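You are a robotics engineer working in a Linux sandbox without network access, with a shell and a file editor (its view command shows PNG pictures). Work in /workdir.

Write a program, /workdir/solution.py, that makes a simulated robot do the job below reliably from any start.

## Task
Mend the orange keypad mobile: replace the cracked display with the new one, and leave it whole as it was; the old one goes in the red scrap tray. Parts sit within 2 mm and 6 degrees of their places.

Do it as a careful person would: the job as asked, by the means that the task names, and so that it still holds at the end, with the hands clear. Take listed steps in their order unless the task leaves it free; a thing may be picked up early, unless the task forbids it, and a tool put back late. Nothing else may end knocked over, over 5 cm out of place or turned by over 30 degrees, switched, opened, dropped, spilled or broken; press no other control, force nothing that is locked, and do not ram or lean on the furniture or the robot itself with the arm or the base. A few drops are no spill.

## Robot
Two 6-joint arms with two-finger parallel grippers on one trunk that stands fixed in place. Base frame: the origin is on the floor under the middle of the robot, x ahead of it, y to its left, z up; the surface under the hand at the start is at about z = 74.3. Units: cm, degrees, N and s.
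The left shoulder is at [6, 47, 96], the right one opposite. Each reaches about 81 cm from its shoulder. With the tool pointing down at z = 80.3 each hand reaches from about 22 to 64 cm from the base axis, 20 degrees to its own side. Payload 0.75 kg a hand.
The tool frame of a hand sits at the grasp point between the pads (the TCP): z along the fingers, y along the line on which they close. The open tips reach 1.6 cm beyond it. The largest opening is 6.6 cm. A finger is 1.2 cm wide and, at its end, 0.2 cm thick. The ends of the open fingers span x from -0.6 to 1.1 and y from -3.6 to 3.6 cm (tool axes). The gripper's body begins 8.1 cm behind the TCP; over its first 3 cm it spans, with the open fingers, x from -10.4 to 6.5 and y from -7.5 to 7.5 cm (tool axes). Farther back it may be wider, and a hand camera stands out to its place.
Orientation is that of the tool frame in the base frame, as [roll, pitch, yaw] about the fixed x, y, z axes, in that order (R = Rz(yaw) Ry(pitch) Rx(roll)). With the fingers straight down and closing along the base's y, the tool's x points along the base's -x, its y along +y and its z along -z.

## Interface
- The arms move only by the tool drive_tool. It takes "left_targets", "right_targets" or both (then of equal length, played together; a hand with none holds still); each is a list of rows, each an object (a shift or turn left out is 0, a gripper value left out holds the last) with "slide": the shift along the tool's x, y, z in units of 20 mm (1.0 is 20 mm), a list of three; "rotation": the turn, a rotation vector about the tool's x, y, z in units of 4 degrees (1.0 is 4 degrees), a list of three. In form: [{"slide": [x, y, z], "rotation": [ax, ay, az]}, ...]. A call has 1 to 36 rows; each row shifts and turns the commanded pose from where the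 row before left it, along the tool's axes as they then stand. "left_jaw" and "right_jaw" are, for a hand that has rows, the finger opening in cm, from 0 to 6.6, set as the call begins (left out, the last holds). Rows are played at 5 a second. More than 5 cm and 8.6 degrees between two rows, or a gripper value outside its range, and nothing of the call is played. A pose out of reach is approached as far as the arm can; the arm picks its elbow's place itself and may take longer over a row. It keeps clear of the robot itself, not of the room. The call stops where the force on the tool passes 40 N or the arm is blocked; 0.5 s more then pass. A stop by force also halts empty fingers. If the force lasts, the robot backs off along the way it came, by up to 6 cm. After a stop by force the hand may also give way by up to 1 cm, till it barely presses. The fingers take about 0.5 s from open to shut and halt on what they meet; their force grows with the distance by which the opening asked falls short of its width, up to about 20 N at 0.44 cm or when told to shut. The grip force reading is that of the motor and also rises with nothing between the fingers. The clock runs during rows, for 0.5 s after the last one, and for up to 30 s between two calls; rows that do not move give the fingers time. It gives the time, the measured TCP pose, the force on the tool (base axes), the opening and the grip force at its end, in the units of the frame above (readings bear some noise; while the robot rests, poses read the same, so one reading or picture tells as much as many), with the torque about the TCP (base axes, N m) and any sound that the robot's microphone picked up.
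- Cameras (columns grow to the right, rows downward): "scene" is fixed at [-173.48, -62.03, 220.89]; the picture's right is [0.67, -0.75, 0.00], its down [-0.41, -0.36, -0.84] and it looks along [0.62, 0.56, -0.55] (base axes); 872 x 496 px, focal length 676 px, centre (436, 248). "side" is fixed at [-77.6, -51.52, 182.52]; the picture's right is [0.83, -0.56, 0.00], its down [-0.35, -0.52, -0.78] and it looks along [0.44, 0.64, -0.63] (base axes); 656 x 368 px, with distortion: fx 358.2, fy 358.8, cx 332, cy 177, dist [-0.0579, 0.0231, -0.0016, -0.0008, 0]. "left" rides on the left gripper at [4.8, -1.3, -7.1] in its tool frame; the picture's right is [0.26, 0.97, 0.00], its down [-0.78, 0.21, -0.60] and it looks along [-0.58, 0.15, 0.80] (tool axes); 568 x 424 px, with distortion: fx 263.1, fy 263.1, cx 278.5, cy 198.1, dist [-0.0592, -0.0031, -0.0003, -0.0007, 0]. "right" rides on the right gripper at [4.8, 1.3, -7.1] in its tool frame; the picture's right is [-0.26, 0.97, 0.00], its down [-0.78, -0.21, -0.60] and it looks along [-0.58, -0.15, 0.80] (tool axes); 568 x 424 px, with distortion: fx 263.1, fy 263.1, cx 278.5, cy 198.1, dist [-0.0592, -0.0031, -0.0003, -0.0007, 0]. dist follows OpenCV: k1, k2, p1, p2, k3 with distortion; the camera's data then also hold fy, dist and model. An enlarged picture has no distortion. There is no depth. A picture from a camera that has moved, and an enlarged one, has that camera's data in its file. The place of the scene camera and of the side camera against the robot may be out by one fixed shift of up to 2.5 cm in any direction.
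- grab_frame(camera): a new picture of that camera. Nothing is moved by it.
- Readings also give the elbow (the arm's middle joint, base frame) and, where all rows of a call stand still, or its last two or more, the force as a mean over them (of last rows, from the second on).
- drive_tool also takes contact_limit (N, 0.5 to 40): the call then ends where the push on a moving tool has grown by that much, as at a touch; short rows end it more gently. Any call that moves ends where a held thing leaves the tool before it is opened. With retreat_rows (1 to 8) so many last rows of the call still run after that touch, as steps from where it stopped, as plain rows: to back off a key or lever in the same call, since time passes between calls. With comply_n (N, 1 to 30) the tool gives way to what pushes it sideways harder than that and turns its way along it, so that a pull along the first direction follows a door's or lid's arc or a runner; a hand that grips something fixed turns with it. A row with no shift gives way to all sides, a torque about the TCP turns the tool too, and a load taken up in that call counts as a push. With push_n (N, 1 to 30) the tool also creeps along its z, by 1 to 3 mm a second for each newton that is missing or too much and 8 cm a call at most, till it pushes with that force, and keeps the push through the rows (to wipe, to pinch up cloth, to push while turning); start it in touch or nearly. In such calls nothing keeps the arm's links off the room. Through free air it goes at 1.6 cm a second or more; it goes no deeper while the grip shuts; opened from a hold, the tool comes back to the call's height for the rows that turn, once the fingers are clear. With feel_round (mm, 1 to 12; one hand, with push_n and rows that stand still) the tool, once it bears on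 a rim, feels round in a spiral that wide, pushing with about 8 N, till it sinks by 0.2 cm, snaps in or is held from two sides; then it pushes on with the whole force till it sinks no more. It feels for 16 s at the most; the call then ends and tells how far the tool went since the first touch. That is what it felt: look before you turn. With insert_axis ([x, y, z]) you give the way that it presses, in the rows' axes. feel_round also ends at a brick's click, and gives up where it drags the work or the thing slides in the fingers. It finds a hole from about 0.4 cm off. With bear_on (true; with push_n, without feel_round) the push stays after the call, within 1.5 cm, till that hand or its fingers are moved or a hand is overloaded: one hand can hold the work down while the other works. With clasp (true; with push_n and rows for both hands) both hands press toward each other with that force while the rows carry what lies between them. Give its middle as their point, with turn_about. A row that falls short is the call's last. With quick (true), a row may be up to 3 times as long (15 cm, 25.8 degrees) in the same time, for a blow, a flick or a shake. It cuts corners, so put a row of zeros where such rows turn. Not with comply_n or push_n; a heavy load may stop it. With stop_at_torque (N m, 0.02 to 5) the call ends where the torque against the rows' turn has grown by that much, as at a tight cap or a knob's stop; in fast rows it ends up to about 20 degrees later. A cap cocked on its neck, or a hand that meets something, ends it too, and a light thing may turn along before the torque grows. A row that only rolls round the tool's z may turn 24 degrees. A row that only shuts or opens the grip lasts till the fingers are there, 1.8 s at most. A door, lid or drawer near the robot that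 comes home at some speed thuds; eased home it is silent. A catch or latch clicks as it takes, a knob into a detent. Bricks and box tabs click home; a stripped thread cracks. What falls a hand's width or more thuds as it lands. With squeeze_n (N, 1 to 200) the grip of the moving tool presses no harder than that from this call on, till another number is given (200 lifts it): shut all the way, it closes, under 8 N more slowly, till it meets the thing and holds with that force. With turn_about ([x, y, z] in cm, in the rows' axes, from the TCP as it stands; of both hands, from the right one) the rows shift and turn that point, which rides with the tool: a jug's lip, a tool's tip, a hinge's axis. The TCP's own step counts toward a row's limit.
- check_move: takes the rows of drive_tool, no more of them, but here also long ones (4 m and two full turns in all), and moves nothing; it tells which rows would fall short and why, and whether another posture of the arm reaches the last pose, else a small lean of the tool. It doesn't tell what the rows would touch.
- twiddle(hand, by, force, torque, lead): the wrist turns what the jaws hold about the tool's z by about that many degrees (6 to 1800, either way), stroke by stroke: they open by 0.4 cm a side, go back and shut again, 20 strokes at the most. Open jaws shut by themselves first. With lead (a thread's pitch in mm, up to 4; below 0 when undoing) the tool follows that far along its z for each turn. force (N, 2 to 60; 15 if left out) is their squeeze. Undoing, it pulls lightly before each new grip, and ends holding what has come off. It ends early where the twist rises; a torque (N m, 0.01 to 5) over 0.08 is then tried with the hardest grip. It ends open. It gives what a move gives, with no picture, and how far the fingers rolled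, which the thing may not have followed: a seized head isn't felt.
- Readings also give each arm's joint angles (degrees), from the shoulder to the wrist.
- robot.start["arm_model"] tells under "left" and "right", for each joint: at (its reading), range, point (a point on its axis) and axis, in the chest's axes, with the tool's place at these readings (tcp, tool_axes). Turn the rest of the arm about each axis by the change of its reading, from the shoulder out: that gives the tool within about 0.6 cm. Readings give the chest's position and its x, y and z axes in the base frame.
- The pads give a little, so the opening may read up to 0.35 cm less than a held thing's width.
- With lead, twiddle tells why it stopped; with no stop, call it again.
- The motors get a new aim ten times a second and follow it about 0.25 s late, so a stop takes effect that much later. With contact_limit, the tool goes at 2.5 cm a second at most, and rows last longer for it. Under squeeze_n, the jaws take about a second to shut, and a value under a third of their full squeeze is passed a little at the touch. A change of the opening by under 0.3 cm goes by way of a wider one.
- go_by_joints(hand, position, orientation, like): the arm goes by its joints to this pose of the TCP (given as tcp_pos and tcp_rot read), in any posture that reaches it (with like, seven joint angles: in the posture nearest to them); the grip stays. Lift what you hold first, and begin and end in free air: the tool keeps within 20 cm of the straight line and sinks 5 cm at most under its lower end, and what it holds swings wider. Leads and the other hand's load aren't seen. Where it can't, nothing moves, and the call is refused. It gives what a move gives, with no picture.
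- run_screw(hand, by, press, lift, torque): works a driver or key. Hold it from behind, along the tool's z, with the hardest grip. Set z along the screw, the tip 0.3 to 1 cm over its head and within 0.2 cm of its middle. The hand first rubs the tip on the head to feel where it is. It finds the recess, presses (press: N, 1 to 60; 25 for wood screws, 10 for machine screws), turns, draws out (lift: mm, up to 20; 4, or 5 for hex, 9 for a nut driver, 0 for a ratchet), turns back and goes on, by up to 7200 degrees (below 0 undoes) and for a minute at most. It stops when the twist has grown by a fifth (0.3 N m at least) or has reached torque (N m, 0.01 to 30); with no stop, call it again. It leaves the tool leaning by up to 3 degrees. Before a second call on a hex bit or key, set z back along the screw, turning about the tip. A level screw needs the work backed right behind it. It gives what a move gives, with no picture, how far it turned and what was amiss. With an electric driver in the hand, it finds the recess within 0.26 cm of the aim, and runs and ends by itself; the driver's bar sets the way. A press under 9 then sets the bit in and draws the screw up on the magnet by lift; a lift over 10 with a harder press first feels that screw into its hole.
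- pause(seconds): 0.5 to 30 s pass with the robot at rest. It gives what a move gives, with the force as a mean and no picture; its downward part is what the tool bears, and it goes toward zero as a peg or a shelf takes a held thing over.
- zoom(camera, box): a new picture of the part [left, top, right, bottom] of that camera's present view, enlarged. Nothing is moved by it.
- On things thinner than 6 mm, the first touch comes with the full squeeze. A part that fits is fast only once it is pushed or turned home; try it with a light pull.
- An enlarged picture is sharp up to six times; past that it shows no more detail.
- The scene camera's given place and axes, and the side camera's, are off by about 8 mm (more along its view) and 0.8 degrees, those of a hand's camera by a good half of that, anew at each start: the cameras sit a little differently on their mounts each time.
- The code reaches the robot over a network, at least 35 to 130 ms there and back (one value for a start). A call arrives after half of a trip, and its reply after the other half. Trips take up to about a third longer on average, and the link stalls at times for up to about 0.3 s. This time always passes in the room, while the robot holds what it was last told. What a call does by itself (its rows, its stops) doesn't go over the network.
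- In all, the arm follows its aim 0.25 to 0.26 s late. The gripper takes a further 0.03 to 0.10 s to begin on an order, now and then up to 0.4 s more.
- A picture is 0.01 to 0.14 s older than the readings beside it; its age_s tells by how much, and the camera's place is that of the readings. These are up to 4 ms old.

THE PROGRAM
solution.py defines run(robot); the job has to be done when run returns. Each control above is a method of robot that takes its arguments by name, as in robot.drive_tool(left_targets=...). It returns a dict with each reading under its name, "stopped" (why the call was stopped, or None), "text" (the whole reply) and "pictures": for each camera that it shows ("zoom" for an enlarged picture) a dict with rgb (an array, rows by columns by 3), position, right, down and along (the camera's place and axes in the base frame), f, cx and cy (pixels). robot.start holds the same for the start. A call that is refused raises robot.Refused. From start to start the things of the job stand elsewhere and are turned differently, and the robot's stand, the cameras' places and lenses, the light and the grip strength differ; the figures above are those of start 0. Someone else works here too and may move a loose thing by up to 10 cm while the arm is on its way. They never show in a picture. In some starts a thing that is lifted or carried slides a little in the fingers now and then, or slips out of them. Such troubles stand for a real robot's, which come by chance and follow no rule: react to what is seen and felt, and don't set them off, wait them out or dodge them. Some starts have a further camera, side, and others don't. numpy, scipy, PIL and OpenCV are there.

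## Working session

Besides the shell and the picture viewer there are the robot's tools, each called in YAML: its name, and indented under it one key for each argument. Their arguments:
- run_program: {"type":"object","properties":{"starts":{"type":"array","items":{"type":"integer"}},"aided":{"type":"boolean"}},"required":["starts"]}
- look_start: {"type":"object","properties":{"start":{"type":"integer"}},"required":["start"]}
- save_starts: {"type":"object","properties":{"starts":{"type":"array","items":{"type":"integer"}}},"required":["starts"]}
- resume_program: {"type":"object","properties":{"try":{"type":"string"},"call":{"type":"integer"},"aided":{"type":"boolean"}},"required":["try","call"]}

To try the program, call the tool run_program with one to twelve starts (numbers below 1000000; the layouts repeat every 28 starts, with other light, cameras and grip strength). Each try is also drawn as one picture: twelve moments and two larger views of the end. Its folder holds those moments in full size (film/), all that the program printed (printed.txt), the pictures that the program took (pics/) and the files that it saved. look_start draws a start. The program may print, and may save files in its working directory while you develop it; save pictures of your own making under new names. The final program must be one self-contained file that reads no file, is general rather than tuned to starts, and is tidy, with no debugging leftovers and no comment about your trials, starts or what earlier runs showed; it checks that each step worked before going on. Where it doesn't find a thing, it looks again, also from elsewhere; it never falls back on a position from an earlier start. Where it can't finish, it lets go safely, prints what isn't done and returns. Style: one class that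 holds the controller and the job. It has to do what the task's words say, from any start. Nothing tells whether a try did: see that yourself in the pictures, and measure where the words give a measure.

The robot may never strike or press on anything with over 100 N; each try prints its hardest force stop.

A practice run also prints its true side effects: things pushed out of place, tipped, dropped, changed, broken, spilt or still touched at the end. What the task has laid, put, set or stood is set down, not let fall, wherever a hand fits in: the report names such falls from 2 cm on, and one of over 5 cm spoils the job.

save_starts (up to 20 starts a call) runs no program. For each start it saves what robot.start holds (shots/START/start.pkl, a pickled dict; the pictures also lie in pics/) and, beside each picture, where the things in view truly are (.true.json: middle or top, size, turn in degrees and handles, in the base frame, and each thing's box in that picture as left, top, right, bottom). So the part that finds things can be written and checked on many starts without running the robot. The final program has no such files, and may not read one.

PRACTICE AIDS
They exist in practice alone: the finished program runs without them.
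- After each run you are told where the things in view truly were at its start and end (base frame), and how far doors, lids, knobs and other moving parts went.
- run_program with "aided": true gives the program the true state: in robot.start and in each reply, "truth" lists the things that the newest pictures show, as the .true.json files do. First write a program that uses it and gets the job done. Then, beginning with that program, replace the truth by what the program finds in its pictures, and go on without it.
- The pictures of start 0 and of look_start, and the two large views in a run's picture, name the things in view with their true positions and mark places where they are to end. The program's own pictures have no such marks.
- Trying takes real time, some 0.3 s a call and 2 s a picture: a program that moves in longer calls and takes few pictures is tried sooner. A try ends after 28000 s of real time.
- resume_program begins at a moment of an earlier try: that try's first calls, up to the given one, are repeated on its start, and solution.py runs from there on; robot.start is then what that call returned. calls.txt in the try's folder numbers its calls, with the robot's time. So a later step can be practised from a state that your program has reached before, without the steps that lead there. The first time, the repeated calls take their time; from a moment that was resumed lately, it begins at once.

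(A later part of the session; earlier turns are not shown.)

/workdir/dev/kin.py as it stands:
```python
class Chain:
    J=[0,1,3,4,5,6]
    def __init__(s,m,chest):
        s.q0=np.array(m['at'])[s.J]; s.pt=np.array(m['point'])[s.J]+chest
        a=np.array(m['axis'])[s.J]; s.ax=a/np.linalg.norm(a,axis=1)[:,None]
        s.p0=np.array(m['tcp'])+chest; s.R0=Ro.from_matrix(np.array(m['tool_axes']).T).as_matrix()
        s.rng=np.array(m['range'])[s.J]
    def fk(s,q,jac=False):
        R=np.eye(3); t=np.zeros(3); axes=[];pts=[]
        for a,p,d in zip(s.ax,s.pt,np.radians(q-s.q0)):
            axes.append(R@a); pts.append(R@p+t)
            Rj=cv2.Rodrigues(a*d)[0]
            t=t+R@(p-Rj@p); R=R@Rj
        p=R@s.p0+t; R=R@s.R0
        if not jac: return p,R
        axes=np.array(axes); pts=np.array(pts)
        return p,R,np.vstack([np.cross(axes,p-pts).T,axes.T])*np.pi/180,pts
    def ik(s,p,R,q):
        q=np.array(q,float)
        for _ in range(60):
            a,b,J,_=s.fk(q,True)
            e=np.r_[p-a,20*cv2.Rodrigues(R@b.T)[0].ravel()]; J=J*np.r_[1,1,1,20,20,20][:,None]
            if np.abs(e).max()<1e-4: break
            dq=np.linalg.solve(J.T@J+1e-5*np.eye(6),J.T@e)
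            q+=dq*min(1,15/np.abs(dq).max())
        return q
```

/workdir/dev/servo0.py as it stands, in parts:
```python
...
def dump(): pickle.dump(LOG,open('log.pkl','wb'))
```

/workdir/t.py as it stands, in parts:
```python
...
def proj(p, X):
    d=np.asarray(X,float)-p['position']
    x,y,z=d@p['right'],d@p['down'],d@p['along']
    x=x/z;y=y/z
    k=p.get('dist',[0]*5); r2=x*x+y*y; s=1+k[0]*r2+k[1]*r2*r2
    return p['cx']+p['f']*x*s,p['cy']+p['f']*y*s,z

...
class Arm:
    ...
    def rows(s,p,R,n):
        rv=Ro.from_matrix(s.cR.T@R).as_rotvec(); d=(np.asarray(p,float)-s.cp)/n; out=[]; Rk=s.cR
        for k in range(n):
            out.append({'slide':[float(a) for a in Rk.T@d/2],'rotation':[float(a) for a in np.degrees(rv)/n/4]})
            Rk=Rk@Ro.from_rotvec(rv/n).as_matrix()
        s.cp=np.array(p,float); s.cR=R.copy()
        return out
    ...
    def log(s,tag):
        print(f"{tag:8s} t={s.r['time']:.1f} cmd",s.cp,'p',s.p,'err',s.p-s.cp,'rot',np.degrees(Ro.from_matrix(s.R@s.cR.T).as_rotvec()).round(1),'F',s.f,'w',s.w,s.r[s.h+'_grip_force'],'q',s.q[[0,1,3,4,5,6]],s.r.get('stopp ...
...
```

View /workdir/m.png

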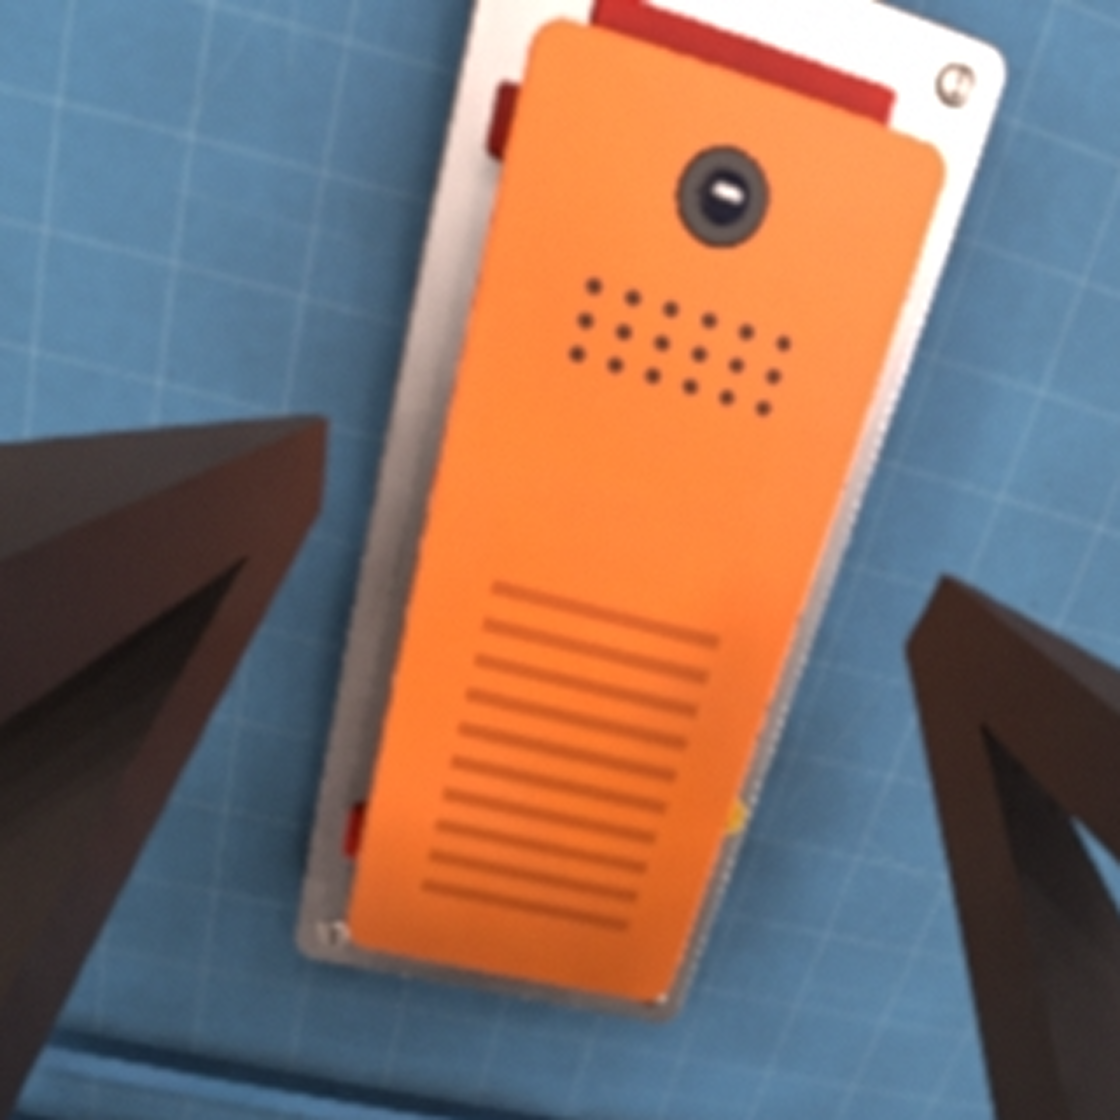

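```bash
cd /workdir; cat > dev/vis.py <<'E'
from types import SimpleNamespace as NS
inv=np.linalg.inv
def pose(R=None,p=(0,0,0)):
    T=np.eye(4); T[:3,3]=p
    if R is not None: T[:3,:3]=R
    return T
def rotv(v): return cv2.Rodrigues(np.asarray(v,float))[0]
def rz(d): return rotv([0,0,np.radians(d)])
def log_rot(R): return Ro.from_matrix(R).as_rotvec()
def app(T,X): return np.asarray(X,float)@T[:3,:3].T+T[:3,3]
def twist(x): return pose(rotv(np.radians(x[3:])),x[:3])
def untwist(T): return np.r_[T[:3,3],np.degrees(log_rot(T[:3,:3]))]
def unit(v): return v/np.maximum(np.linalg.norm(v,axis=-1,keepdims=True),1e-9)

def picture(p):
    pic=NS(raw=p['rgb'],f=np.array([p['f'],p.get('fy',p['f'])]),c=np.array([p['cx'],p['cy']],float)-0.5,
           k=np.array(p.get('dist',[0]*5),float),size=np.array(p['rgb'].shape[1::-1]),hidden=None)
    pic.given=pose(Ro.from_matrix(np.array([p['right'],p['down'],p['along']]).T).as_matrix(),p['position'])
    rgb=p['rgb'].astype(np.float32); small=rgb[::3,::3].reshape(-1,3)
    mat=small[(small[:,2]>1.3*small[:,0])&(small[:,1]>1.12*small[:,0])&(small[:,2]>45)]
    gain=COLOURS['mat'][0]/np.median(mat,axis=0) if len(mat)>300 else np.ones(3)
    pic.rgb=rgb*gain.astype(np.float32); pic.gain=gain
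    return pic
def project(pic,X):
    z=np.maximum(X[...,2],1e-3); x=X[...,0]/z; y=X[...,1]/z; r2=np.minimum(x*x+y*y,3.0); k=pic.k
    g=1+r2*(k[0]+r2*k[1])
    return np.stack([x*g+2*k[2]*x*y+k[3]*(r2+2*x*x),y*g+k[2]*(r2+2*y*y)+2*k[3]*x*y],-1)*pic.f+pic.c
def rays(pic,uv):
    uv=np.asarray(uv,float); d=np.concatenate([(uv-pic.c)/pic.f,np.ones(uv.shape[:-1]+(1,))],-1)
    for _ in range(6 if pic.k.any() else 0):
        d[...,:2]+=(uv-project(pic,d))/pic.f
    return d
def sample(img,uv):
    uv=uv.astype(np.float32)
    return cv2.remap(img,uv[...,0],uv[...,1],cv2.INTER_LINEAR,borderMode=cv2.BORDER_REPLICATE)

def block(colour,x,y,z,corner=0.05,bevel=0.0,edges='tb'):
    return NS(colour=colour,lo=np.array([x[0],y[0],z[0]],float),hi=np.array([x[1],y[1],z[1]],float),round=False,corner=corner,bevel=bevel,edges=edges)
def patch(colour,x,y,z,edges='t'): return block(colour,x,y,(z-0.01,z+0.003),0.02,0,edges)
def disc(colour,x,y,z,r,ry=None,edges='t'):
    ry=ry or r; b=patch(colour,(x-r,x+r),(y-ry,y+ry),z,edges); b.round=True
    return b
def shape(solids,step=0.2):
    P,T,N,B,O=[],[],[],[],[]
    for i,s in enumerate(solids):
        c,h=(s.lo+s.hi)/2,(s.hi-s.lo)/2
        for face in s.edges:
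            up=1 if face=='t' else -1; z=c[2]+up*(h[2]-s.bevel)
            if s.round:
                a=np.linspace(0,2*np.pi,max(4,int(np.pi*(h[0]+h[1])/step*1.5)),endpoint=False)
                pts=[((c[0]+h[0]*np.cos(t),c[1]+h[1]*np.sin(t),z),(-h[0]*np.sin(t),h[1]*np.cos(t),0)) for t in a]
            else:
                pts=[]
                for ax in (0,1):
                    half=max(h[ax]-s.corner-0.04,0); n=max(1,int(round(2*half/step)))
                    for t in ((np.arange(n)+.5)/n*2-1)*half:
                        for sg in (1,-1):
                            p=np.array([c[0],c[1],z]); p[ax]+=t; p[1-ax]+=sg*(h[1-ax]-s.bevel)
                            d=np.zeros(3); d[ax]=sg*(1 if ax else -1)
                            pts.append((p,d))
            for p,d in pts: P.append(p); T.append(d); B.append(s.bevel); O.append(i); N.append(up)
    names=list(COLOURS)
    T=unit(np.array(T,float).reshape(-1,3))
    return NS(solids=solids,lo=np.array([s.lo for s in solids]),hi=np.array([s.hi for s in solids]),round=np.array([s.round for s in solids]),
              colour=np.array([names.index(s.colour) for s in solids]),P=np.array(P).reshape(-1,3),T=T,bevel=np.array(B),owner=np.array(O,int),
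              out=np.cross(T,[0,0,1.0]),up=np.array(N,float))
def cast(scene,d):
    """scene: list of (shape, camera-from-shape). Returns depth, colour index and (part, solid) of the first hit."""
    n=len(d); depth=np.full(n,1e6); colour=np.full(n,-1); part=np.full(n,-1); solid=np.full(n,-1)
    for k,(sh,T) in enumerate(scene):
        o=(-T[:3,3]@T[:3,:3]).astype(np.float32); v=(d@T[:3,:3]).astype(np.float32); v[np.abs(v)<1e-7]=1e-7
        a=(sh.lo.min(0)-o)/v; b=(sh.hi.max(0)-o)/v
        idx=np.flatnonzero(np.minimum(a,b).max(1)<=np.maximum(a,b).min(1))
        if not len(idx): continue
        v=v[idx]; t0=np.full((len(idx),len(sh.lo)),-1e9,np.float32); t1=-t0
        for ax in range(3):
            a=(sh.lo[:,ax]-o[ax]).astype(np.float32)/v[:,ax,None]; b=(sh.hi[:,ax]-o[ax]).astype(np.float32)/v[:,ax,None]
            t0=np.maximum(t0,np.minimum(a,b)); t1=np.minimum(t1,np.maximum(a,b))
        hit=(t0<=t1)&(t0>0)
        r=sh.round
        if r.any():
            q=(o[:2]+t0[:,r,None]*v[:,None,:2]-(sh.lo+sh.hi)[r,:2]/2)/((sh.hi-sh.lo)[r,:2]/2)
            hit[:,r]&=(q*q).sum(-1)<=1
        t0=np.where(hit,t0-1e-5*np.arange(len(sh.lo)),1e6); j=t0.argmin(1); t=t0[np.arange(len(j)),j]
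        m=t<depth[idx]-1e-4; idx=idx[m]; depth[idx]=t[m]; colour[idx]=sh.colour[j[m]]; part[idx]=k; solid[idx]=j[m]
    return depth,colour,part,solid
def contrast_table():
    c=np.array([v[0] for v in COLOURS.values()],float); s=np.array([v[1] for v in COLOURS.values()])
    W=np.zeros((len(c),len(c),3)); Q=np.zeros((len(c),len(c)))
    for i in range(len(c)):
        for j in range(len(c)):
            if i!=j:
                S=14**2*np.eye(3)+s[i]**2*np.outer(c[i],c[i])+s[j]**2*np.outer(c[j],c[j])
                w=np.linalg.solve(S,c[i]-c[j]); Q[i,j]=np.sqrt(w@(c[i]-c[j])); W[i,j]=w/Q[i,j]**2
    return W,Q
def visible_edges(pic,scene,moving,gap=1.6):
    """Edge points of the moving members of the scene that part two colours in this view (camera frame)."""
    X,Tn,key=[],[],[]
    for k in moving:
        sh,T=scene[k]
        if not len(sh.P): continue
        P=app(T,sh.P); t=sh.T@T[:3,:3].T; outw=sh.out@T[:3,:3].T+sh.up[:,None]*T[:3,2]
        side=unit(np.cross(t,P)); side*=np.sign((side*outw).sum(1))[:,None]
        X.append(P+side*sh.bevel[:,None]); Tn.append(t); key.append(np.c_[np.full(len(P),k),sh.owner,np.arange(len(P))])
    X,Tn,key=np.vstack(X),np.vstack(Tn),np.vstack(key)
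    uv=project(pic,X)
    ok=(X[:,2]>2)&(uv>4).all(1)&(uv<pic.size-5).all(1)&((X[:,:2]**2).sum(1)<2.4*X[:,2]**2)
    if pic.hidden is not None:
        i=np.clip(uv.round().astype(int),0,pic.size-1); ok&=pic.hidden[i[:,1],i[:,0]]==0
    X,Tn,key,uv=X[ok],Tn[ok],key[ok],uv[ok]
    t=unit(project(pic,X+0.01*Tn)-uv); n=np.c_[-t[:,1],t[:,0]]
    off=np.array([-gap,gap])
    d=rays(pic,(uv[:,None]+n[:,None]*off[:,None]).reshape(-1,2))
    depth,colour,part,solid=[a.reshape(-1,2) for a in cast(scene,d)]
    own=(part==key[:,:1])&(solid==key[:,1:2])&(np.abs(depth-X[:,2:])<0.5)
    ok=own.any(1)&(depth.min(1)>X[:,2]-0.5)&(colour.min(1)>=0)&(colour[:,0]!=colour[:,1])
    front=(~own)&(depth<X[:,2:]-0.25)
    ok&=~front.any(1)
    quality=CONTRAST[1][colour[:,1],colour[:,0]]; ok&=quality>1.3
    return NS(X=X[ok],uv=uv[ok],n=n[ok],t=t[ok],w=CONTRAST[0][colour[ok,1],colour[ok,0]].astype(np.float32),key=key[ok],colour=colour[ok],quality=quality[ok],T=Tn[ok])
def responses(pic,e,reach):
    off=np.arange(-reach-2,reach+2.01,0.5)
    uv=e.uv[:,None]+e.n[:,None]*off[:,None]
    prof=sum(sample(pic.rgb,uv+e.t[:,None]*s) for s in (-1,0,1))/3
    prof=(prof*e.w[:,None]).sum(2)
    g=(prof[:,8:]-prof[:,:-8])*0.3+(prof[:,6:-2]-prof[:,2:-6])*0.7
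    return off[4:-4],g
def edge_offsets(pic,e,reach):
    off,g=responses(pic,e,reach)
    peak=(g[:,1:-1]>=g[:,:-2])&(g[:,1:-1]>g[:,2:])&(g[:,1:-1]>0.16)
    score=np.where(peak,np.minimum(g[:,1:-1],0.9)*np.exp(-0.7*(off[1:-1]/reach)**2),0)
    k=score.argmax(1); i=np.arange(len(k)); a,b,c=g[i,k],g[i,k+1],g[i,k+2]
    return off[k+1]+0.25*(a-c)/np.minimum(a-2*b+c,-1e-6),score[i,k]>0,b
def edge_jacobian(pic,e,T):
    """Pixels along each edge's normal for 1 cm or 1 degree of the frame T (camera from frame)."""
    arm=e.X-T[:3,3]; moves=[np.tile(T[:3,i],(len(arm),1)) for i in range(3)]+[np.cross(T[:3,i],arm)*np.pi/180 for i in range(3)]
    return np.stack([((project(pic,e.X+1e-3*m)-e.uv)*e.n).sum(1)*1e3 for m in moves],1)
def moved(scene,moving,D): return [(s,D@T if k in moving else T) for k,(s,T) in enumerate(scene)]
def refine(pic,scene,moving,T0,sigma,reaches=(5,3,2,2)):
    """Fit the frame T0 (camera from frame), with which the moving members go, to the picture's edges."""
    T=T0.copy(); prior=np.diag(1/np.asarray(sigma,float)**2); out=NS(T=T,share=0.0,n=0,cov=inv(prior),rms=9.0)
    for reach in reaches:
        e=visible_edges(pic,moved(scene,moving,T@inv(T0)),moving)
        if len(e.X)<8: return out
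        r,found,strength=edge_offsets(pic,e,reach); J=edge_jacobian(pic,e,T)
        x0=untwist(inv(T0)@T); x=np.zeros(6)
        for scale in (reach,reach/2,max(reach/4,0.6),max(reach/5,0.6)):
            w=found*np.minimum(strength,0.7)/0.7/(1+((r-J@x)/scale)**2)**2/1.2**2
            H=J.T@(J*w[:,None])+prior; x=np.linalg.solve(H,J.T@(w*r)-prior@x0)
        T=T@twist(x); res=r-J@x; good=found&(np.abs(res)<1.0)
        out=NS(T=T,share=good.mean(),n=int(good.sum()),cov=inv(H),rms=float(np.sqrt(np.mean(res[good]**2))) if good.any() else 9.0,e=e,res=res,good=good,found=found,r=r)
    return out
def search(pic,scene,moving,T0,span,turns=(0,),keep=1):
    """Best shifts (along the frame's x and y, up to span cm) and turns about its z, by summed edge contrast."""
    e=visible_edges(pic,scene,moving)
    if len(e.X)<8: return [T0]
    pick=np.linspace(0,len(e.X)-1,min(len(e.X),260)).astype(int)
    L,D,w=app(inv(T0),e.X[pick]),e.T[pick]@T0[:3,:3],e.w[pick]
    px_cm=pic.f[0]/np.median(e.X[:,2]); blur=float(np.clip(max(np.max(span),0.1)*px_cm/9,1.2,5.0)); step=blur*1.2/px_cm
    img=cv2.GaussianBlur(pic.rgb,(0,0),blur*0.6)
    gx,gy=[np.arange(-np.ceil(s/step),np.ceil(s/step)+1)*step for s in np.broadcast_to(span,2)]
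    shifts=np.stack(np.meshgrid(gx,gy,[0.0]),-1).reshape(-1,3); found=[]
    for turn in turns:
        R=rz(turn); X=app(T0,(L@R.T)[None]+shifts[:,None]); uv=project(pic,X)
        mid=app(T0,L@R.T); t=unit(project(pic,mid+0.01*D@R.T@T0[:3,:3].T)-project(pic,mid)); n=np.c_[-t[:,1],t[:,0]]*blur
        g=((sample(img,uv+n)-sample(img,uv-n))*w).sum(2)
        score=np.clip(g,-0.1,0.5).mean(1); k=score.argmax()
        found.append((score[k],T0@pose(R,shifts[k])))
    found.sort(key=lambda a:-a[0])
    return [T for _,T in found[:keep]]
E
cat > dev/model.py <<'E'
COLOURS={'mat':((80,130,168),.25),'metal':((170,160,160),.35),'red':((170,38,38),.3),'orange':((250,125,52),.15),'stripe':((205,90,38),.03),
 'black':((42,40,42),.3),'grey':((95,95,102),.25),'yellow':((250,195,50),.2),'lens':((70,62,58),.3),'white':((215,212,210),.15),
 'green':((50,150,75),.2),'navy':((30,48,90),.25),'flex':((225,135,50),.2),'gold':((190,150,60),.3),'cell':((35,105,65),.25)}
CONTRAST=contrast_table()
ZC=2.4
COVER=shape([block('orange',(-6.6,6.6),(-2.7,2.7),(1.55,ZC),0.45,0.08)])
JIG=shape([block('mat',(-40,40),(-30,30),(-3,-2),edges='')])
E
cat > dev/dbg.py <<'E'
def rect_view(pic,Tco,z,xr,yr,s):
    xs=np.arange(xr[0],xr[1],1/s); ys=np.arange(yr[1],yr[0],-1/s)
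    X=np.stack([*np.meshgrid(xs,ys),np.full((len(ys),len(xs)),z)],-1)
    uv=project(pic,app(Tco,X)).astype('f4')
    return cv2.remap(pic.raw,uv[...,0],uv[...,1],cv2.INTER_CUBIC)
def grid(im,xr,yr,s,step=1):
    im=im.copy()
    for x in np.arange(np.ceil(xr[0]),xr[1],step):
        u=int(round((x-xr[0])*s)); im[::6,min(u,im.shape[1]-1)]=(0,255,0); cv2.putText(im,f'{x:g}',(u+2,11),0,.4,(255,255,0))
    for y in np.arange(np.ceil(yr[0]+1e-6),yr[1],step):
        v=int(round((yr[1]-y)*s)); im[min(v,len(im)-1),::6]=(0,255,0); cv2.putText(im,f'{y:g}',(2,v-2),0,.4,(255,255,0))
    return im
def overlay(pic,fits,s=1.0,text='',crop=None):
    im=cv2.resize(pic.raw,None,fx=s,fy=s,interpolation=cv2.INTER_CUBIC)
    if pic.hidden is not None:
        for c in cv2.findContours(pic.hidden,cv2.RETR_LIST,cv2.CHAIN_APPROX_SIMPLE)[0]: cv2.polylines(im,[((c+.5)*s).astype(np.int32)],True,(120,120,0))
    for k,f in enumerate(fits):
        if not hasattr(f,'e'): continue
        for uv,n,r,res,g in zip(f.e.uv,f.e.n,f.r,f.res,f.good):
            p=((uv+n*(r-res)+.5)*s-.5).round().astype(int)
            cv2.circle(im,tuple(map(int,p)),1 if s>1.4 else 0,((0,255,0),(0,255,255))[k%2] if g else (255,0,255),-1)
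    if crop: im=im[int(crop[1]*s):int(crop[3]*s),int(crop[0]*s):int(crop[2]*s)].copy()
    cv2.putText(im,text,(3,14),0,.45,(255,255,0))
    return im
def tile(ims,cols,out='m.png'):
    h=max(i.shape[0] for i in ims);w=max(i.shape[1] for i in ims); rows=(len(ims)+cols-1)//cols
    M=np.zeros((rows*h,cols*w,3),np.uint8)
    for k,i in enumerate(ims): M[k//cols*h:k//cols*h+i.shape[0],k%cols*w:k%cols*w+i.shape[1]]=i
    cv2.imwrite(out,M[:,:,::-1])
E
cat > mk.sh <<'E'
cat dev/lib0.py dev/kin.py dev/vis.py dev/model.py dev/dbg.py > t.py; cat >> t.py; python3 t.py
E
sh mk.sh <<'E'
LOG=pickle.load(open(f'runs/007_start0/log.pkl','rb'))
P=[l for l in LOG if 'pic' in l]
W=pose(rz(-90),[45,4,76.3]); ims=[]; out={}
for i in (0,20,21,22,23,24,25,26,27):
    pic=picture(P[i]['pic']); T=inv(pic.given)@W; t=time.time()
    sc=lambda T:[(JIG,T),(COVER,T)]
    T=search(pic,sc(T),[1],T,3,(-6,-3,0,3,6))[0]
    f=refine(pic,sc(T),[1],T,[2,2,2,5,5,5],(12,8,5,3,2,2)); out[i]=f.T
    print(i,untwist(inv(W)@pic.given@f.T),f.share,f.n,f.rms,time.time()-t,pic.gain)
    ims.append(overlay(pic,[f],1,str(i)))
tile(ims,3)
pic=picture(P[21]['pic'])
tile([grid(rect_view(pic,out[21],z,(-10,10),(-4.6,4.6),70),(-10,10),(-4.6,4.6),70) for z in (ZC,)]+[grid(rect_view(picture(P[26]['pic']),out[26],z,(-10,10),(-4.6,4.6),70),(-10,10),(-4.6,4.6),70) for z in (0,)],1,'m2.png')
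E
```

```text
0 [-0.695  0.156 -0.551  0.091  1.358 -0.914] 0.972972972972973 108 0.11576218445588317 0.12382936477661133 [0.899 1.048 1.098]
20 [ 0.011  0.201 -0.318  4.927  2.631 -0.879] 0.7289156626506024 121 0.26674219007544564 0.15238547325134277 [1.    1.161 1.217]
21 [ 0.093  0.227 -0.192  5.597  1.909 -1.104] 0.80625 129 0.2522865258838576 0.21559691429138184 [0.87  1.016 1.07 ]
22 [-0.465 -0.08   0.001 -3.547  1.83  -0.404] 0.9457831325301205 157 0.27982463748730646 0.19299626350402832 [1.013 1.171 1.217]
23 [-1.455  0.185 -0.595 -0.616  1.56  -0.646] 0.7409638554216867 123 0.1124879671171987 0.16281914710998535 [0.976 1.15  1.191]
24 [-0.465  0.311 -0.161  0.457  1.672 -0.304] 0.927710843373494 154 0.11473735238531808 0.19096112251281738 [1.081 1.262 1.312]
25 [-0.326 -0.381 -0.6   -0.427  0.985 -1.652] 0.963855421686747 160 0.18977463767631228 0.15586090087890625 [0.833 0.963 1.018]
26 [-0.96   0.711 -0.004  9.169  2.085 -0.685] 0.7710843373493976 128 0.26607974264850365 0.16825652122497559 [0.92  1.074 1.128]
27 [-0.712  0.297 -0.325 -0.636  1.808 -0.684] 1.0 160 0.1468894912017073 0.12941503524780273 [0.825 0.956 1.006]
```

View /workdir/m2.png

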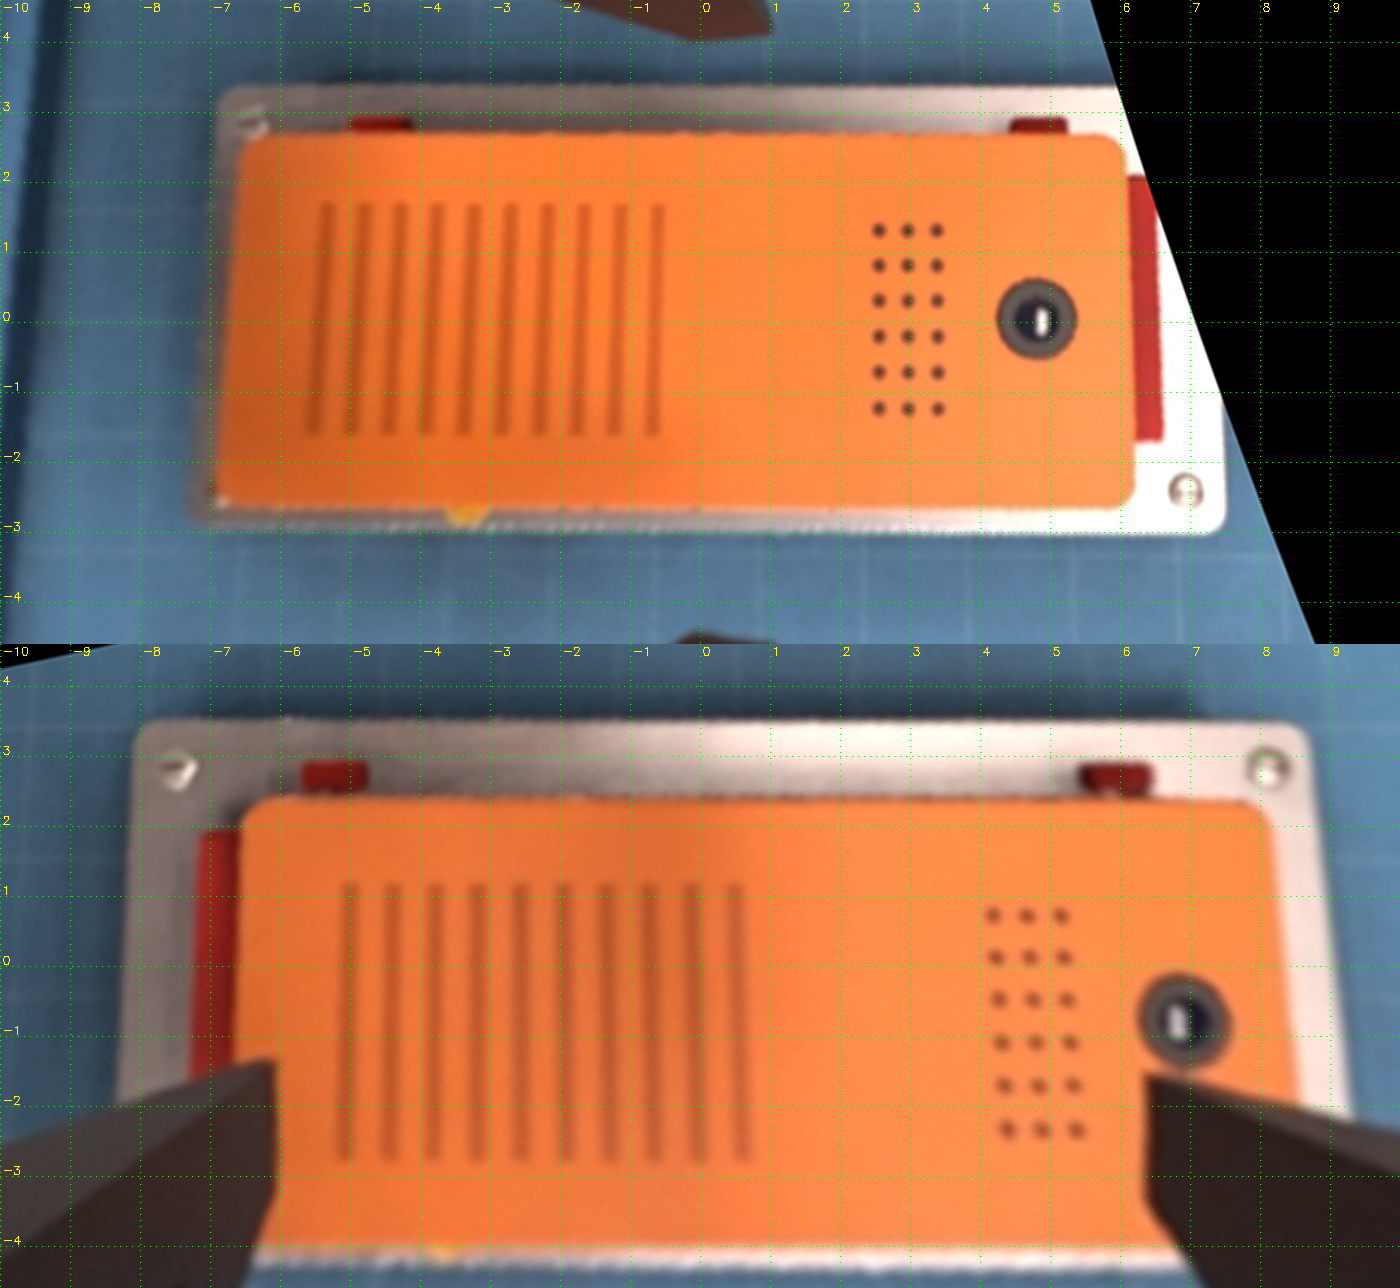

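```bash
cd /workdir; cat >> dev/dbg.py <<'E'
from scipy.optimize import least_squares
def pnp(pic,T0,X,uv):
    r=least_squares(lambda x:(project(pic,app(T0@twist(x),X))-uv).ravel(),np.zeros(6))
    return T0@twist(r.x)
E
sh mk.sh <<'E'
LOG=pickle.load(open(f'runs/007_start0/log.pkl','rb'))
P=[l for l in LOG if 'pic' in l]
W=pose(rz(-90),[45,4,76.3])
pic=picture(P[21]['pic']); T=inv(pic.given)@W
uv=np.array([(535,12),(955,150),(668,1003),(345,943)])/3.5+[100-.36,-.36]
T=pnp(pic,T,np.array([[6.6,2.7,ZC],[6.6,-2.7,ZC],[-6.6,-2.7,ZC],[-6.6,2.7,ZC]]),uv)
sc=lambda T:[(JIG,T),(COVER,T)]
f=refine(pic,sc(T),[1],T,[2,2,2,5,5,5],(2,2,2)); print(untwist(inv(W)@pic.given@f.T),f.share,f.rms)
tile([grid(rect_view(pic,f.T,z,(-10,10),(-4.6,4.6),70),(-10,10),(-4.6,4.6),70) for z in (ZC,0)],1,'m2.png')
E
```

```text
[-0.283  0.027 -0.408 -0.356  1.865 -1.022] 0.8373493975903614 0.1368348262496226
```

View /workdir/m2.png

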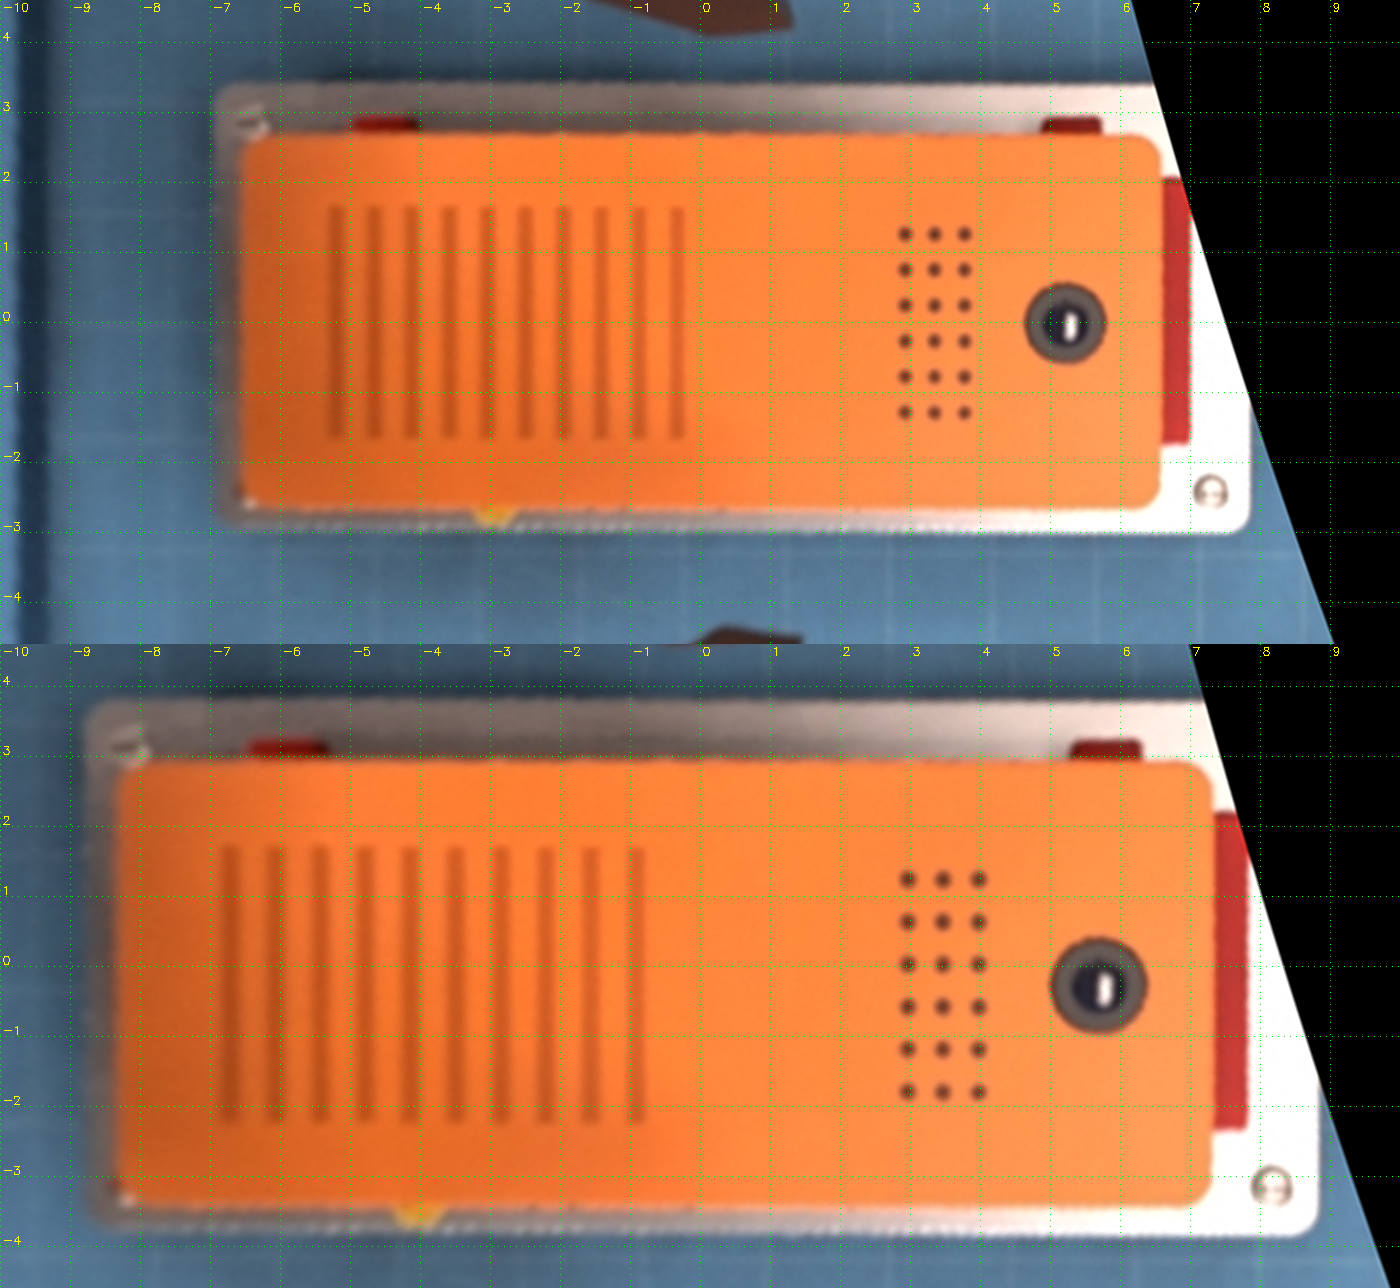

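```bash
cd /workdir; cat > dev/model.py <<'E'
COLOURS={'mat':((80,130,168),.25),'metal':((170,160,160),.35),'red':((170,38,38),.3),'orange':((250,125,52),.15),'stripe':((205,90,38),.03),
 'black':((42,40,42),.3),'grey':((95,95,102),.25),'yellow':((250,195,50),.2),'lens':((70,62,58),.3),'white':((215,212,210),.15),
 'green':((50,150,75),.2),'navy':((30,48,90),.25),'flex':((225,135,50),.2),'gold':((190,150,60),.3),'cell':((35,105,65),.25),'wall':((80,115,145),.4)}
CONTRAST=contrast_table()
ZC=2.4
COVER=shape([block('orange',(-6.6,6.6),(-2.7,2.7),(1.55,ZC),0.45,0.08),disc('lens',5.22,0,ZC+.02,0.58)]
  +[patch('stripe',(-5.3+.54*k,-5.1+.54*k),(-1.67,1.67),ZC) for k in range(10)]
  +[disc('lens',x,y,ZC,0.1,edges='') for x in (2.93,3.35,3.77) for y in np.arange(-2.5,3)*.51])
JIG=shape([block('mat',(-40,40),(-30,30),(-3,-2),edges=''),block('wall',(-8.8,8.8),(-3.8,3.8),(-2,-0.06),edges=''),
  block('metal',(-8.85,8.85),(-3.85,3.85),(-0.06,0),0.5,edges='t'),disc('yellow',-4,-3.35,0.01,0.38)]
  +[block('red',sorted((sx*6.65,sx*7.45)),(-2.15,2.15),(0,0.7),0.1,0.08) for sx in (1,-1)]
  +[block('red',sorted((sx*5.25,sx*6.25)),sorted((sy*2.75,sy*3.15)),(0,0.4),0.1,0.08) for sx in (1,-1) for sy in (1,-1)])
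SHELL=shape([block('black',(-6.6,6.6),(-2.7,2.7),(0,0.9),0.45,edges='')])
FRAME=shape([block('grey',(-6.6,6.6),(-2.7,2.7),(0.9,1.55),0.45,edges='')])
E
cat >> dev/dbg.py <<'E'
def tune(views,fixed=(),sig=0.15,thr=0.012,prior_pose=None):
    """views: (pic,scene,moving,fit). Joint linear fit of poses and of the solids' bounds; prints corrections."""
    cols={}; rows=[]; n=6*len(views)
    for v,(pic,scene,moving,f) in enumerate(views):
        e=f.e; Jp=edge_jacobian(pic,e,f.T)
        for k in moving:
            sh,T=scene[k]; m=np.flatnonzero((e.key[:,0]==k)&f.found&(np.abs(f.res)<2.5))
            Jt=edge_jacobian(pic,e,T)[:,:3]
            for i in m:
                s=e.key[i,1]; a=np.clip((sh.P[e.key[i,2]]-sh.lo[s])/(sh.hi[s]-sh.lo[s]),0,1); a[2]=round(a[2])
                if (sh.hi[s]-sh.lo[s])[2]<0.02: a[2]=1
                key=(id(sh),s)
                if key not in cols: cols[key]=(n,sh,s); n+=6
                rows.append((v,Jp[i],cols[key][0],np.r_[Jt[i]*(1-a),Jt[i]*a],f.res[i]))
    A=np.zeros((len(rows),n)); b=np.array([r[4] for r in rows])
    for i,(v,jp,c,js,_) in enumerate(rows): A[i,6*v:6*v+6]=jp; A[i,c:c+6]=js
    pr=np.full(n,1/sig**2); pr[:6*len(views)]=np.tile([1,1,1,.1,.1,.1] if prior_pose is None else 1/np.array(prior_pose)**2,len(views))
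    for sh,s,ii in fixed:
        if (id(sh),s) in cols: pr[cols[(id(sh),s)][0]+np.array(ii)]=1e8
    x=np.zeros(n)
    for sc in (1.5,.8,.5,.5):
        w=1/(1+((b-A@x)/sc)**2)**2/0.6**2; H=A.T@(A*w[:,None])+np.diag(pr); x=np.linalg.solve(H,A.T@(w*b))
    sd=np.sqrt(np.diag(inv(H))); print('median |res|',np.median(np.abs(b)).round(3),'->',np.median(np.abs(b-A@x)).round(3))
    names={id(v):k for k,v in globals().items() if isinstance(v,NS)}
    for (c,sh,s) in sorted(cols.values(),key=lambda t:(id(t[1]),t[2])):
        old=np.r_[sh.lo[s],sh.hi[s]]; o=[0,3,1,4,2,5]
        print(names.get(id(sh)),s,sh.solids[s].colour,int((np.abs(A[:,c:c+6]).sum(1)>0).sum()),' '.join(('xyz'[k//2]+':' if k%2==0 else '')+(f'{old[j]:.2f}'+('?' if sd[c+j]>0.05 else '' if abs(x[c+j])<thr else f'>{old[j]+x[c+j]:.2f}')) for k,j in enumerate(o)))
E
sh mk.sh <<'E'
W=pose(rz(-90),[45,4,76.3]); views=[]; ims=[]; out={}
for run in ('007_start0','007_start1'):
  LOG=pickle.load(open(f'runs/{run}/log.pkl','rb'))
  P=[l for l in LOG if 'pic' in l]
  for i in [0,1]+list(range(20,28)):
    pic=picture(P[i]['pic']); T=inv(pic.given)@W; t=time.time()
    sc=lambda T:[(JIG,T),(COVER,T),(SHELL,T),(FRAME,T)]
    best=None
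    for dz in (-1.2,-.6,0,.6,1.2):
        T1=T@pose(None,[0,0,dz])
        T1=search(pic,sc(T1),[0,1],T1,3,(-6,-3,0,3,6))[0]
        f=refine(pic,sc(T1),[0,1],T1,[1,1,1,3,3,3],(8,5,3,2,2))
        if best is None or f.n>best.n: best=f
    f=best
    print(i,untwist(inv(W)@pic.given@f.T),round(f.share,2),f.n,round(f.rms,2),round(time.time()-t,1)); out[run,i]=f.T
    ims.append(overlay(pic,[f],.75,str(i))); views.append((pic,sc(f.T),[0,1],f))
tile(ims[:12],4); pickle.dump(out,open('fits7.pkl','wb'))
tune(views,[(COVER,0,[0,1,3,4,5])])
E
```

```text
0 [-0.843  0.131 -0.467 -0.336  3.535 -0.598] 0.91 417 0.3 1.3
1 [-0.605  0.108 -0.526 -0.31   1.632 -0.908] 0.93 425 0.33 2.2
20 [-0.479  0.031 -0.429 -0.17   1.593 -0.82 ] 0.94 758 0.34 1.2
21 [-0.269  0.035 -0.4   -0.208  1.643 -1.063] 0.93 721 0.35 1.6
22 [-0.648  0.161 -0.299  0.206  2.072 -0.495] 0.94 666 0.32 1.8
23 [-0.728  0.112 -0.308  1.114  2.124 -0.508] 0.81 592 0.3 1.6
24 [-0.464  0.393 -0.212  0.266  1.899 -0.222] 0.89 543 0.27 1.9
25 [-0.199 -0.339 -0.672  0.067  0.949 -1.337] 0.84 616 0.37 1.5
26 [-0.535  0.412 -0.366 -0.245  1.803 -0.44 ] 0.8 652 0.29 1.7
27 [-0.657  0.299 -0.364 -0.388  1.737 -0.619] 0.88 647 0.33 1.5
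0 [ 0.427 -0.042 -0.725 -0.798  0.075  3.498] 1.0 514 0.35 1.4
1 [ 1.019  0.027 -0.654 -0.926  0.63   3.495] 0.84 495 0.43 2.1
20 [-0.368 -0.267 -0.891 -0.125  0.739  3.697] 0.94 763 0.35 1.5
21 [-0.296 -0.2   -0.822  0.272  0.561  3.611] 0.89 670 0.3 2.0
22 [-0.048  0.562 -0.651  0.645 -0.374  3.584] 0.92 667 0.3 1.7
23 [ 0.129  0.577 -0.708  1.994  0.528  3.842] 0.81 615 0.3 1.9
24 [ 0.007  0.635 -0.374  0.183 -1.666  2.95 ] 0.91 649 0.34 2.1
25 [ 0.604  0.255 -0.579 -1.483  0.378  3.088] 0.8 592 0.39 1.9
26 [ 0.163 -0.142 -0.763 -0.912  0.236  3.562] 0.82 665 0.34 1.9
27 [ 0.447  0.085 -0.771 -0.847  0.58   3.732] 0.88 595 0.4 1.6
median |res| 0.232 -> 0.116
JIG 2 metal 2701 x:-8.85>-8.79 8.85>8.81 y:-3.85>-3.81 3.85>3.80 z:-0.06? 0.00>0.02
JIG 3 yellow 159 x:-4.38 -3.62 y:-3.73>-3.68 -2.97>-2.90 z:0.00? 0.01>0.06
JIG 4 red 13 x:6.65? 7.45? y:-2.15>-2.17 2.15>2.17 z:0.00? 0.70?
JIG 5 red 74 x:-7.45? -6.65>-6.64 y:-2.15>-2.17 2.15>2.20 z:0.00? 0.70>0.72
JIG 6 red 82 x:5.25>5.20 6.25>6.21 y:2.75 3.15>3.19 z:0.00? 0.40?
JIG 7 red 82 x:5.25>5.23 6.25 y:-3.15>-3.22 -2.75>-2.65 z:0.00>0.11 0.40?
JIG 8 red 103 x:-6.25>-6.21 -5.25>-5.20 y:2.75>2.70 3.15>3.21 z:0.00>0.17 0.40>0.45
JIG 9 red 90 x:-6.25>-6.19 -5.25>-5.22 y:-3.15>-3.21 -2.75>-2.71 z:0.00>0.10 0.40>0.51
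COVER 0 orange 2846 x:-6.60 6.60 y:-2.70 2.70 z:1.55>1.54 2.40
COVER 1 lens 464 x:4.64>4.66 5.80>5.75 y:-0.58>-0.55 0.58>0.54 z:2.41? 2.42
COVER 2 stripe 546 x:-5.30>-5.29 -5.10>-5.06 y:-1.67 1.67>1.65 z:2.39? 2.40>2.43
COVER 3 stripe 568 x:-4.76 -4.56>-4.52 y:-1.67 1.67>1.65 z:2.39? 2.40>2.43
COVER 4 stripe 584 x:-4.22 -4.02>-3.99 y:-1.67 1.67>1.66 z:2.39? 2.40>2.43
COVER 5 stripe 611 x:-3.68 -3.48>-3.45 y:-1.67 1.67 z:2.39? 2.40>2.43
COVER 6 stripe 642 x:-3.14 -2.94>-2.91 y:-1.67 1.67>1.66 z:2.39? 2.40>2.43
COVER 7 stripe 674 x:-2.60 -2.40>-2.36 y:-1.67 1.67>1.66 z:2.39? 2.40>2.43
COVER 8 stripe 680 x:-2.06 -1.86>-1.82 y:-1.67 1.67>1.65 z:2.39? 2.40>2.43
COVER 9 stripe 673 x:-1.52>-1.51 -1.32>-1.29 y:-1.67 1.67>1.66 z:2.39? 2.40>2.43
COVER 10 stripe 648 x:-0.98 -0.78>-0.75 y:-1.67 1.67>1.65 z:2.39? 2.40>2.43
COVER 11 stripe 589 x:-0.44 -0.24>-0.20 y:-1.67 1.67>1.65 z:2.39? 2.40>2.43
```

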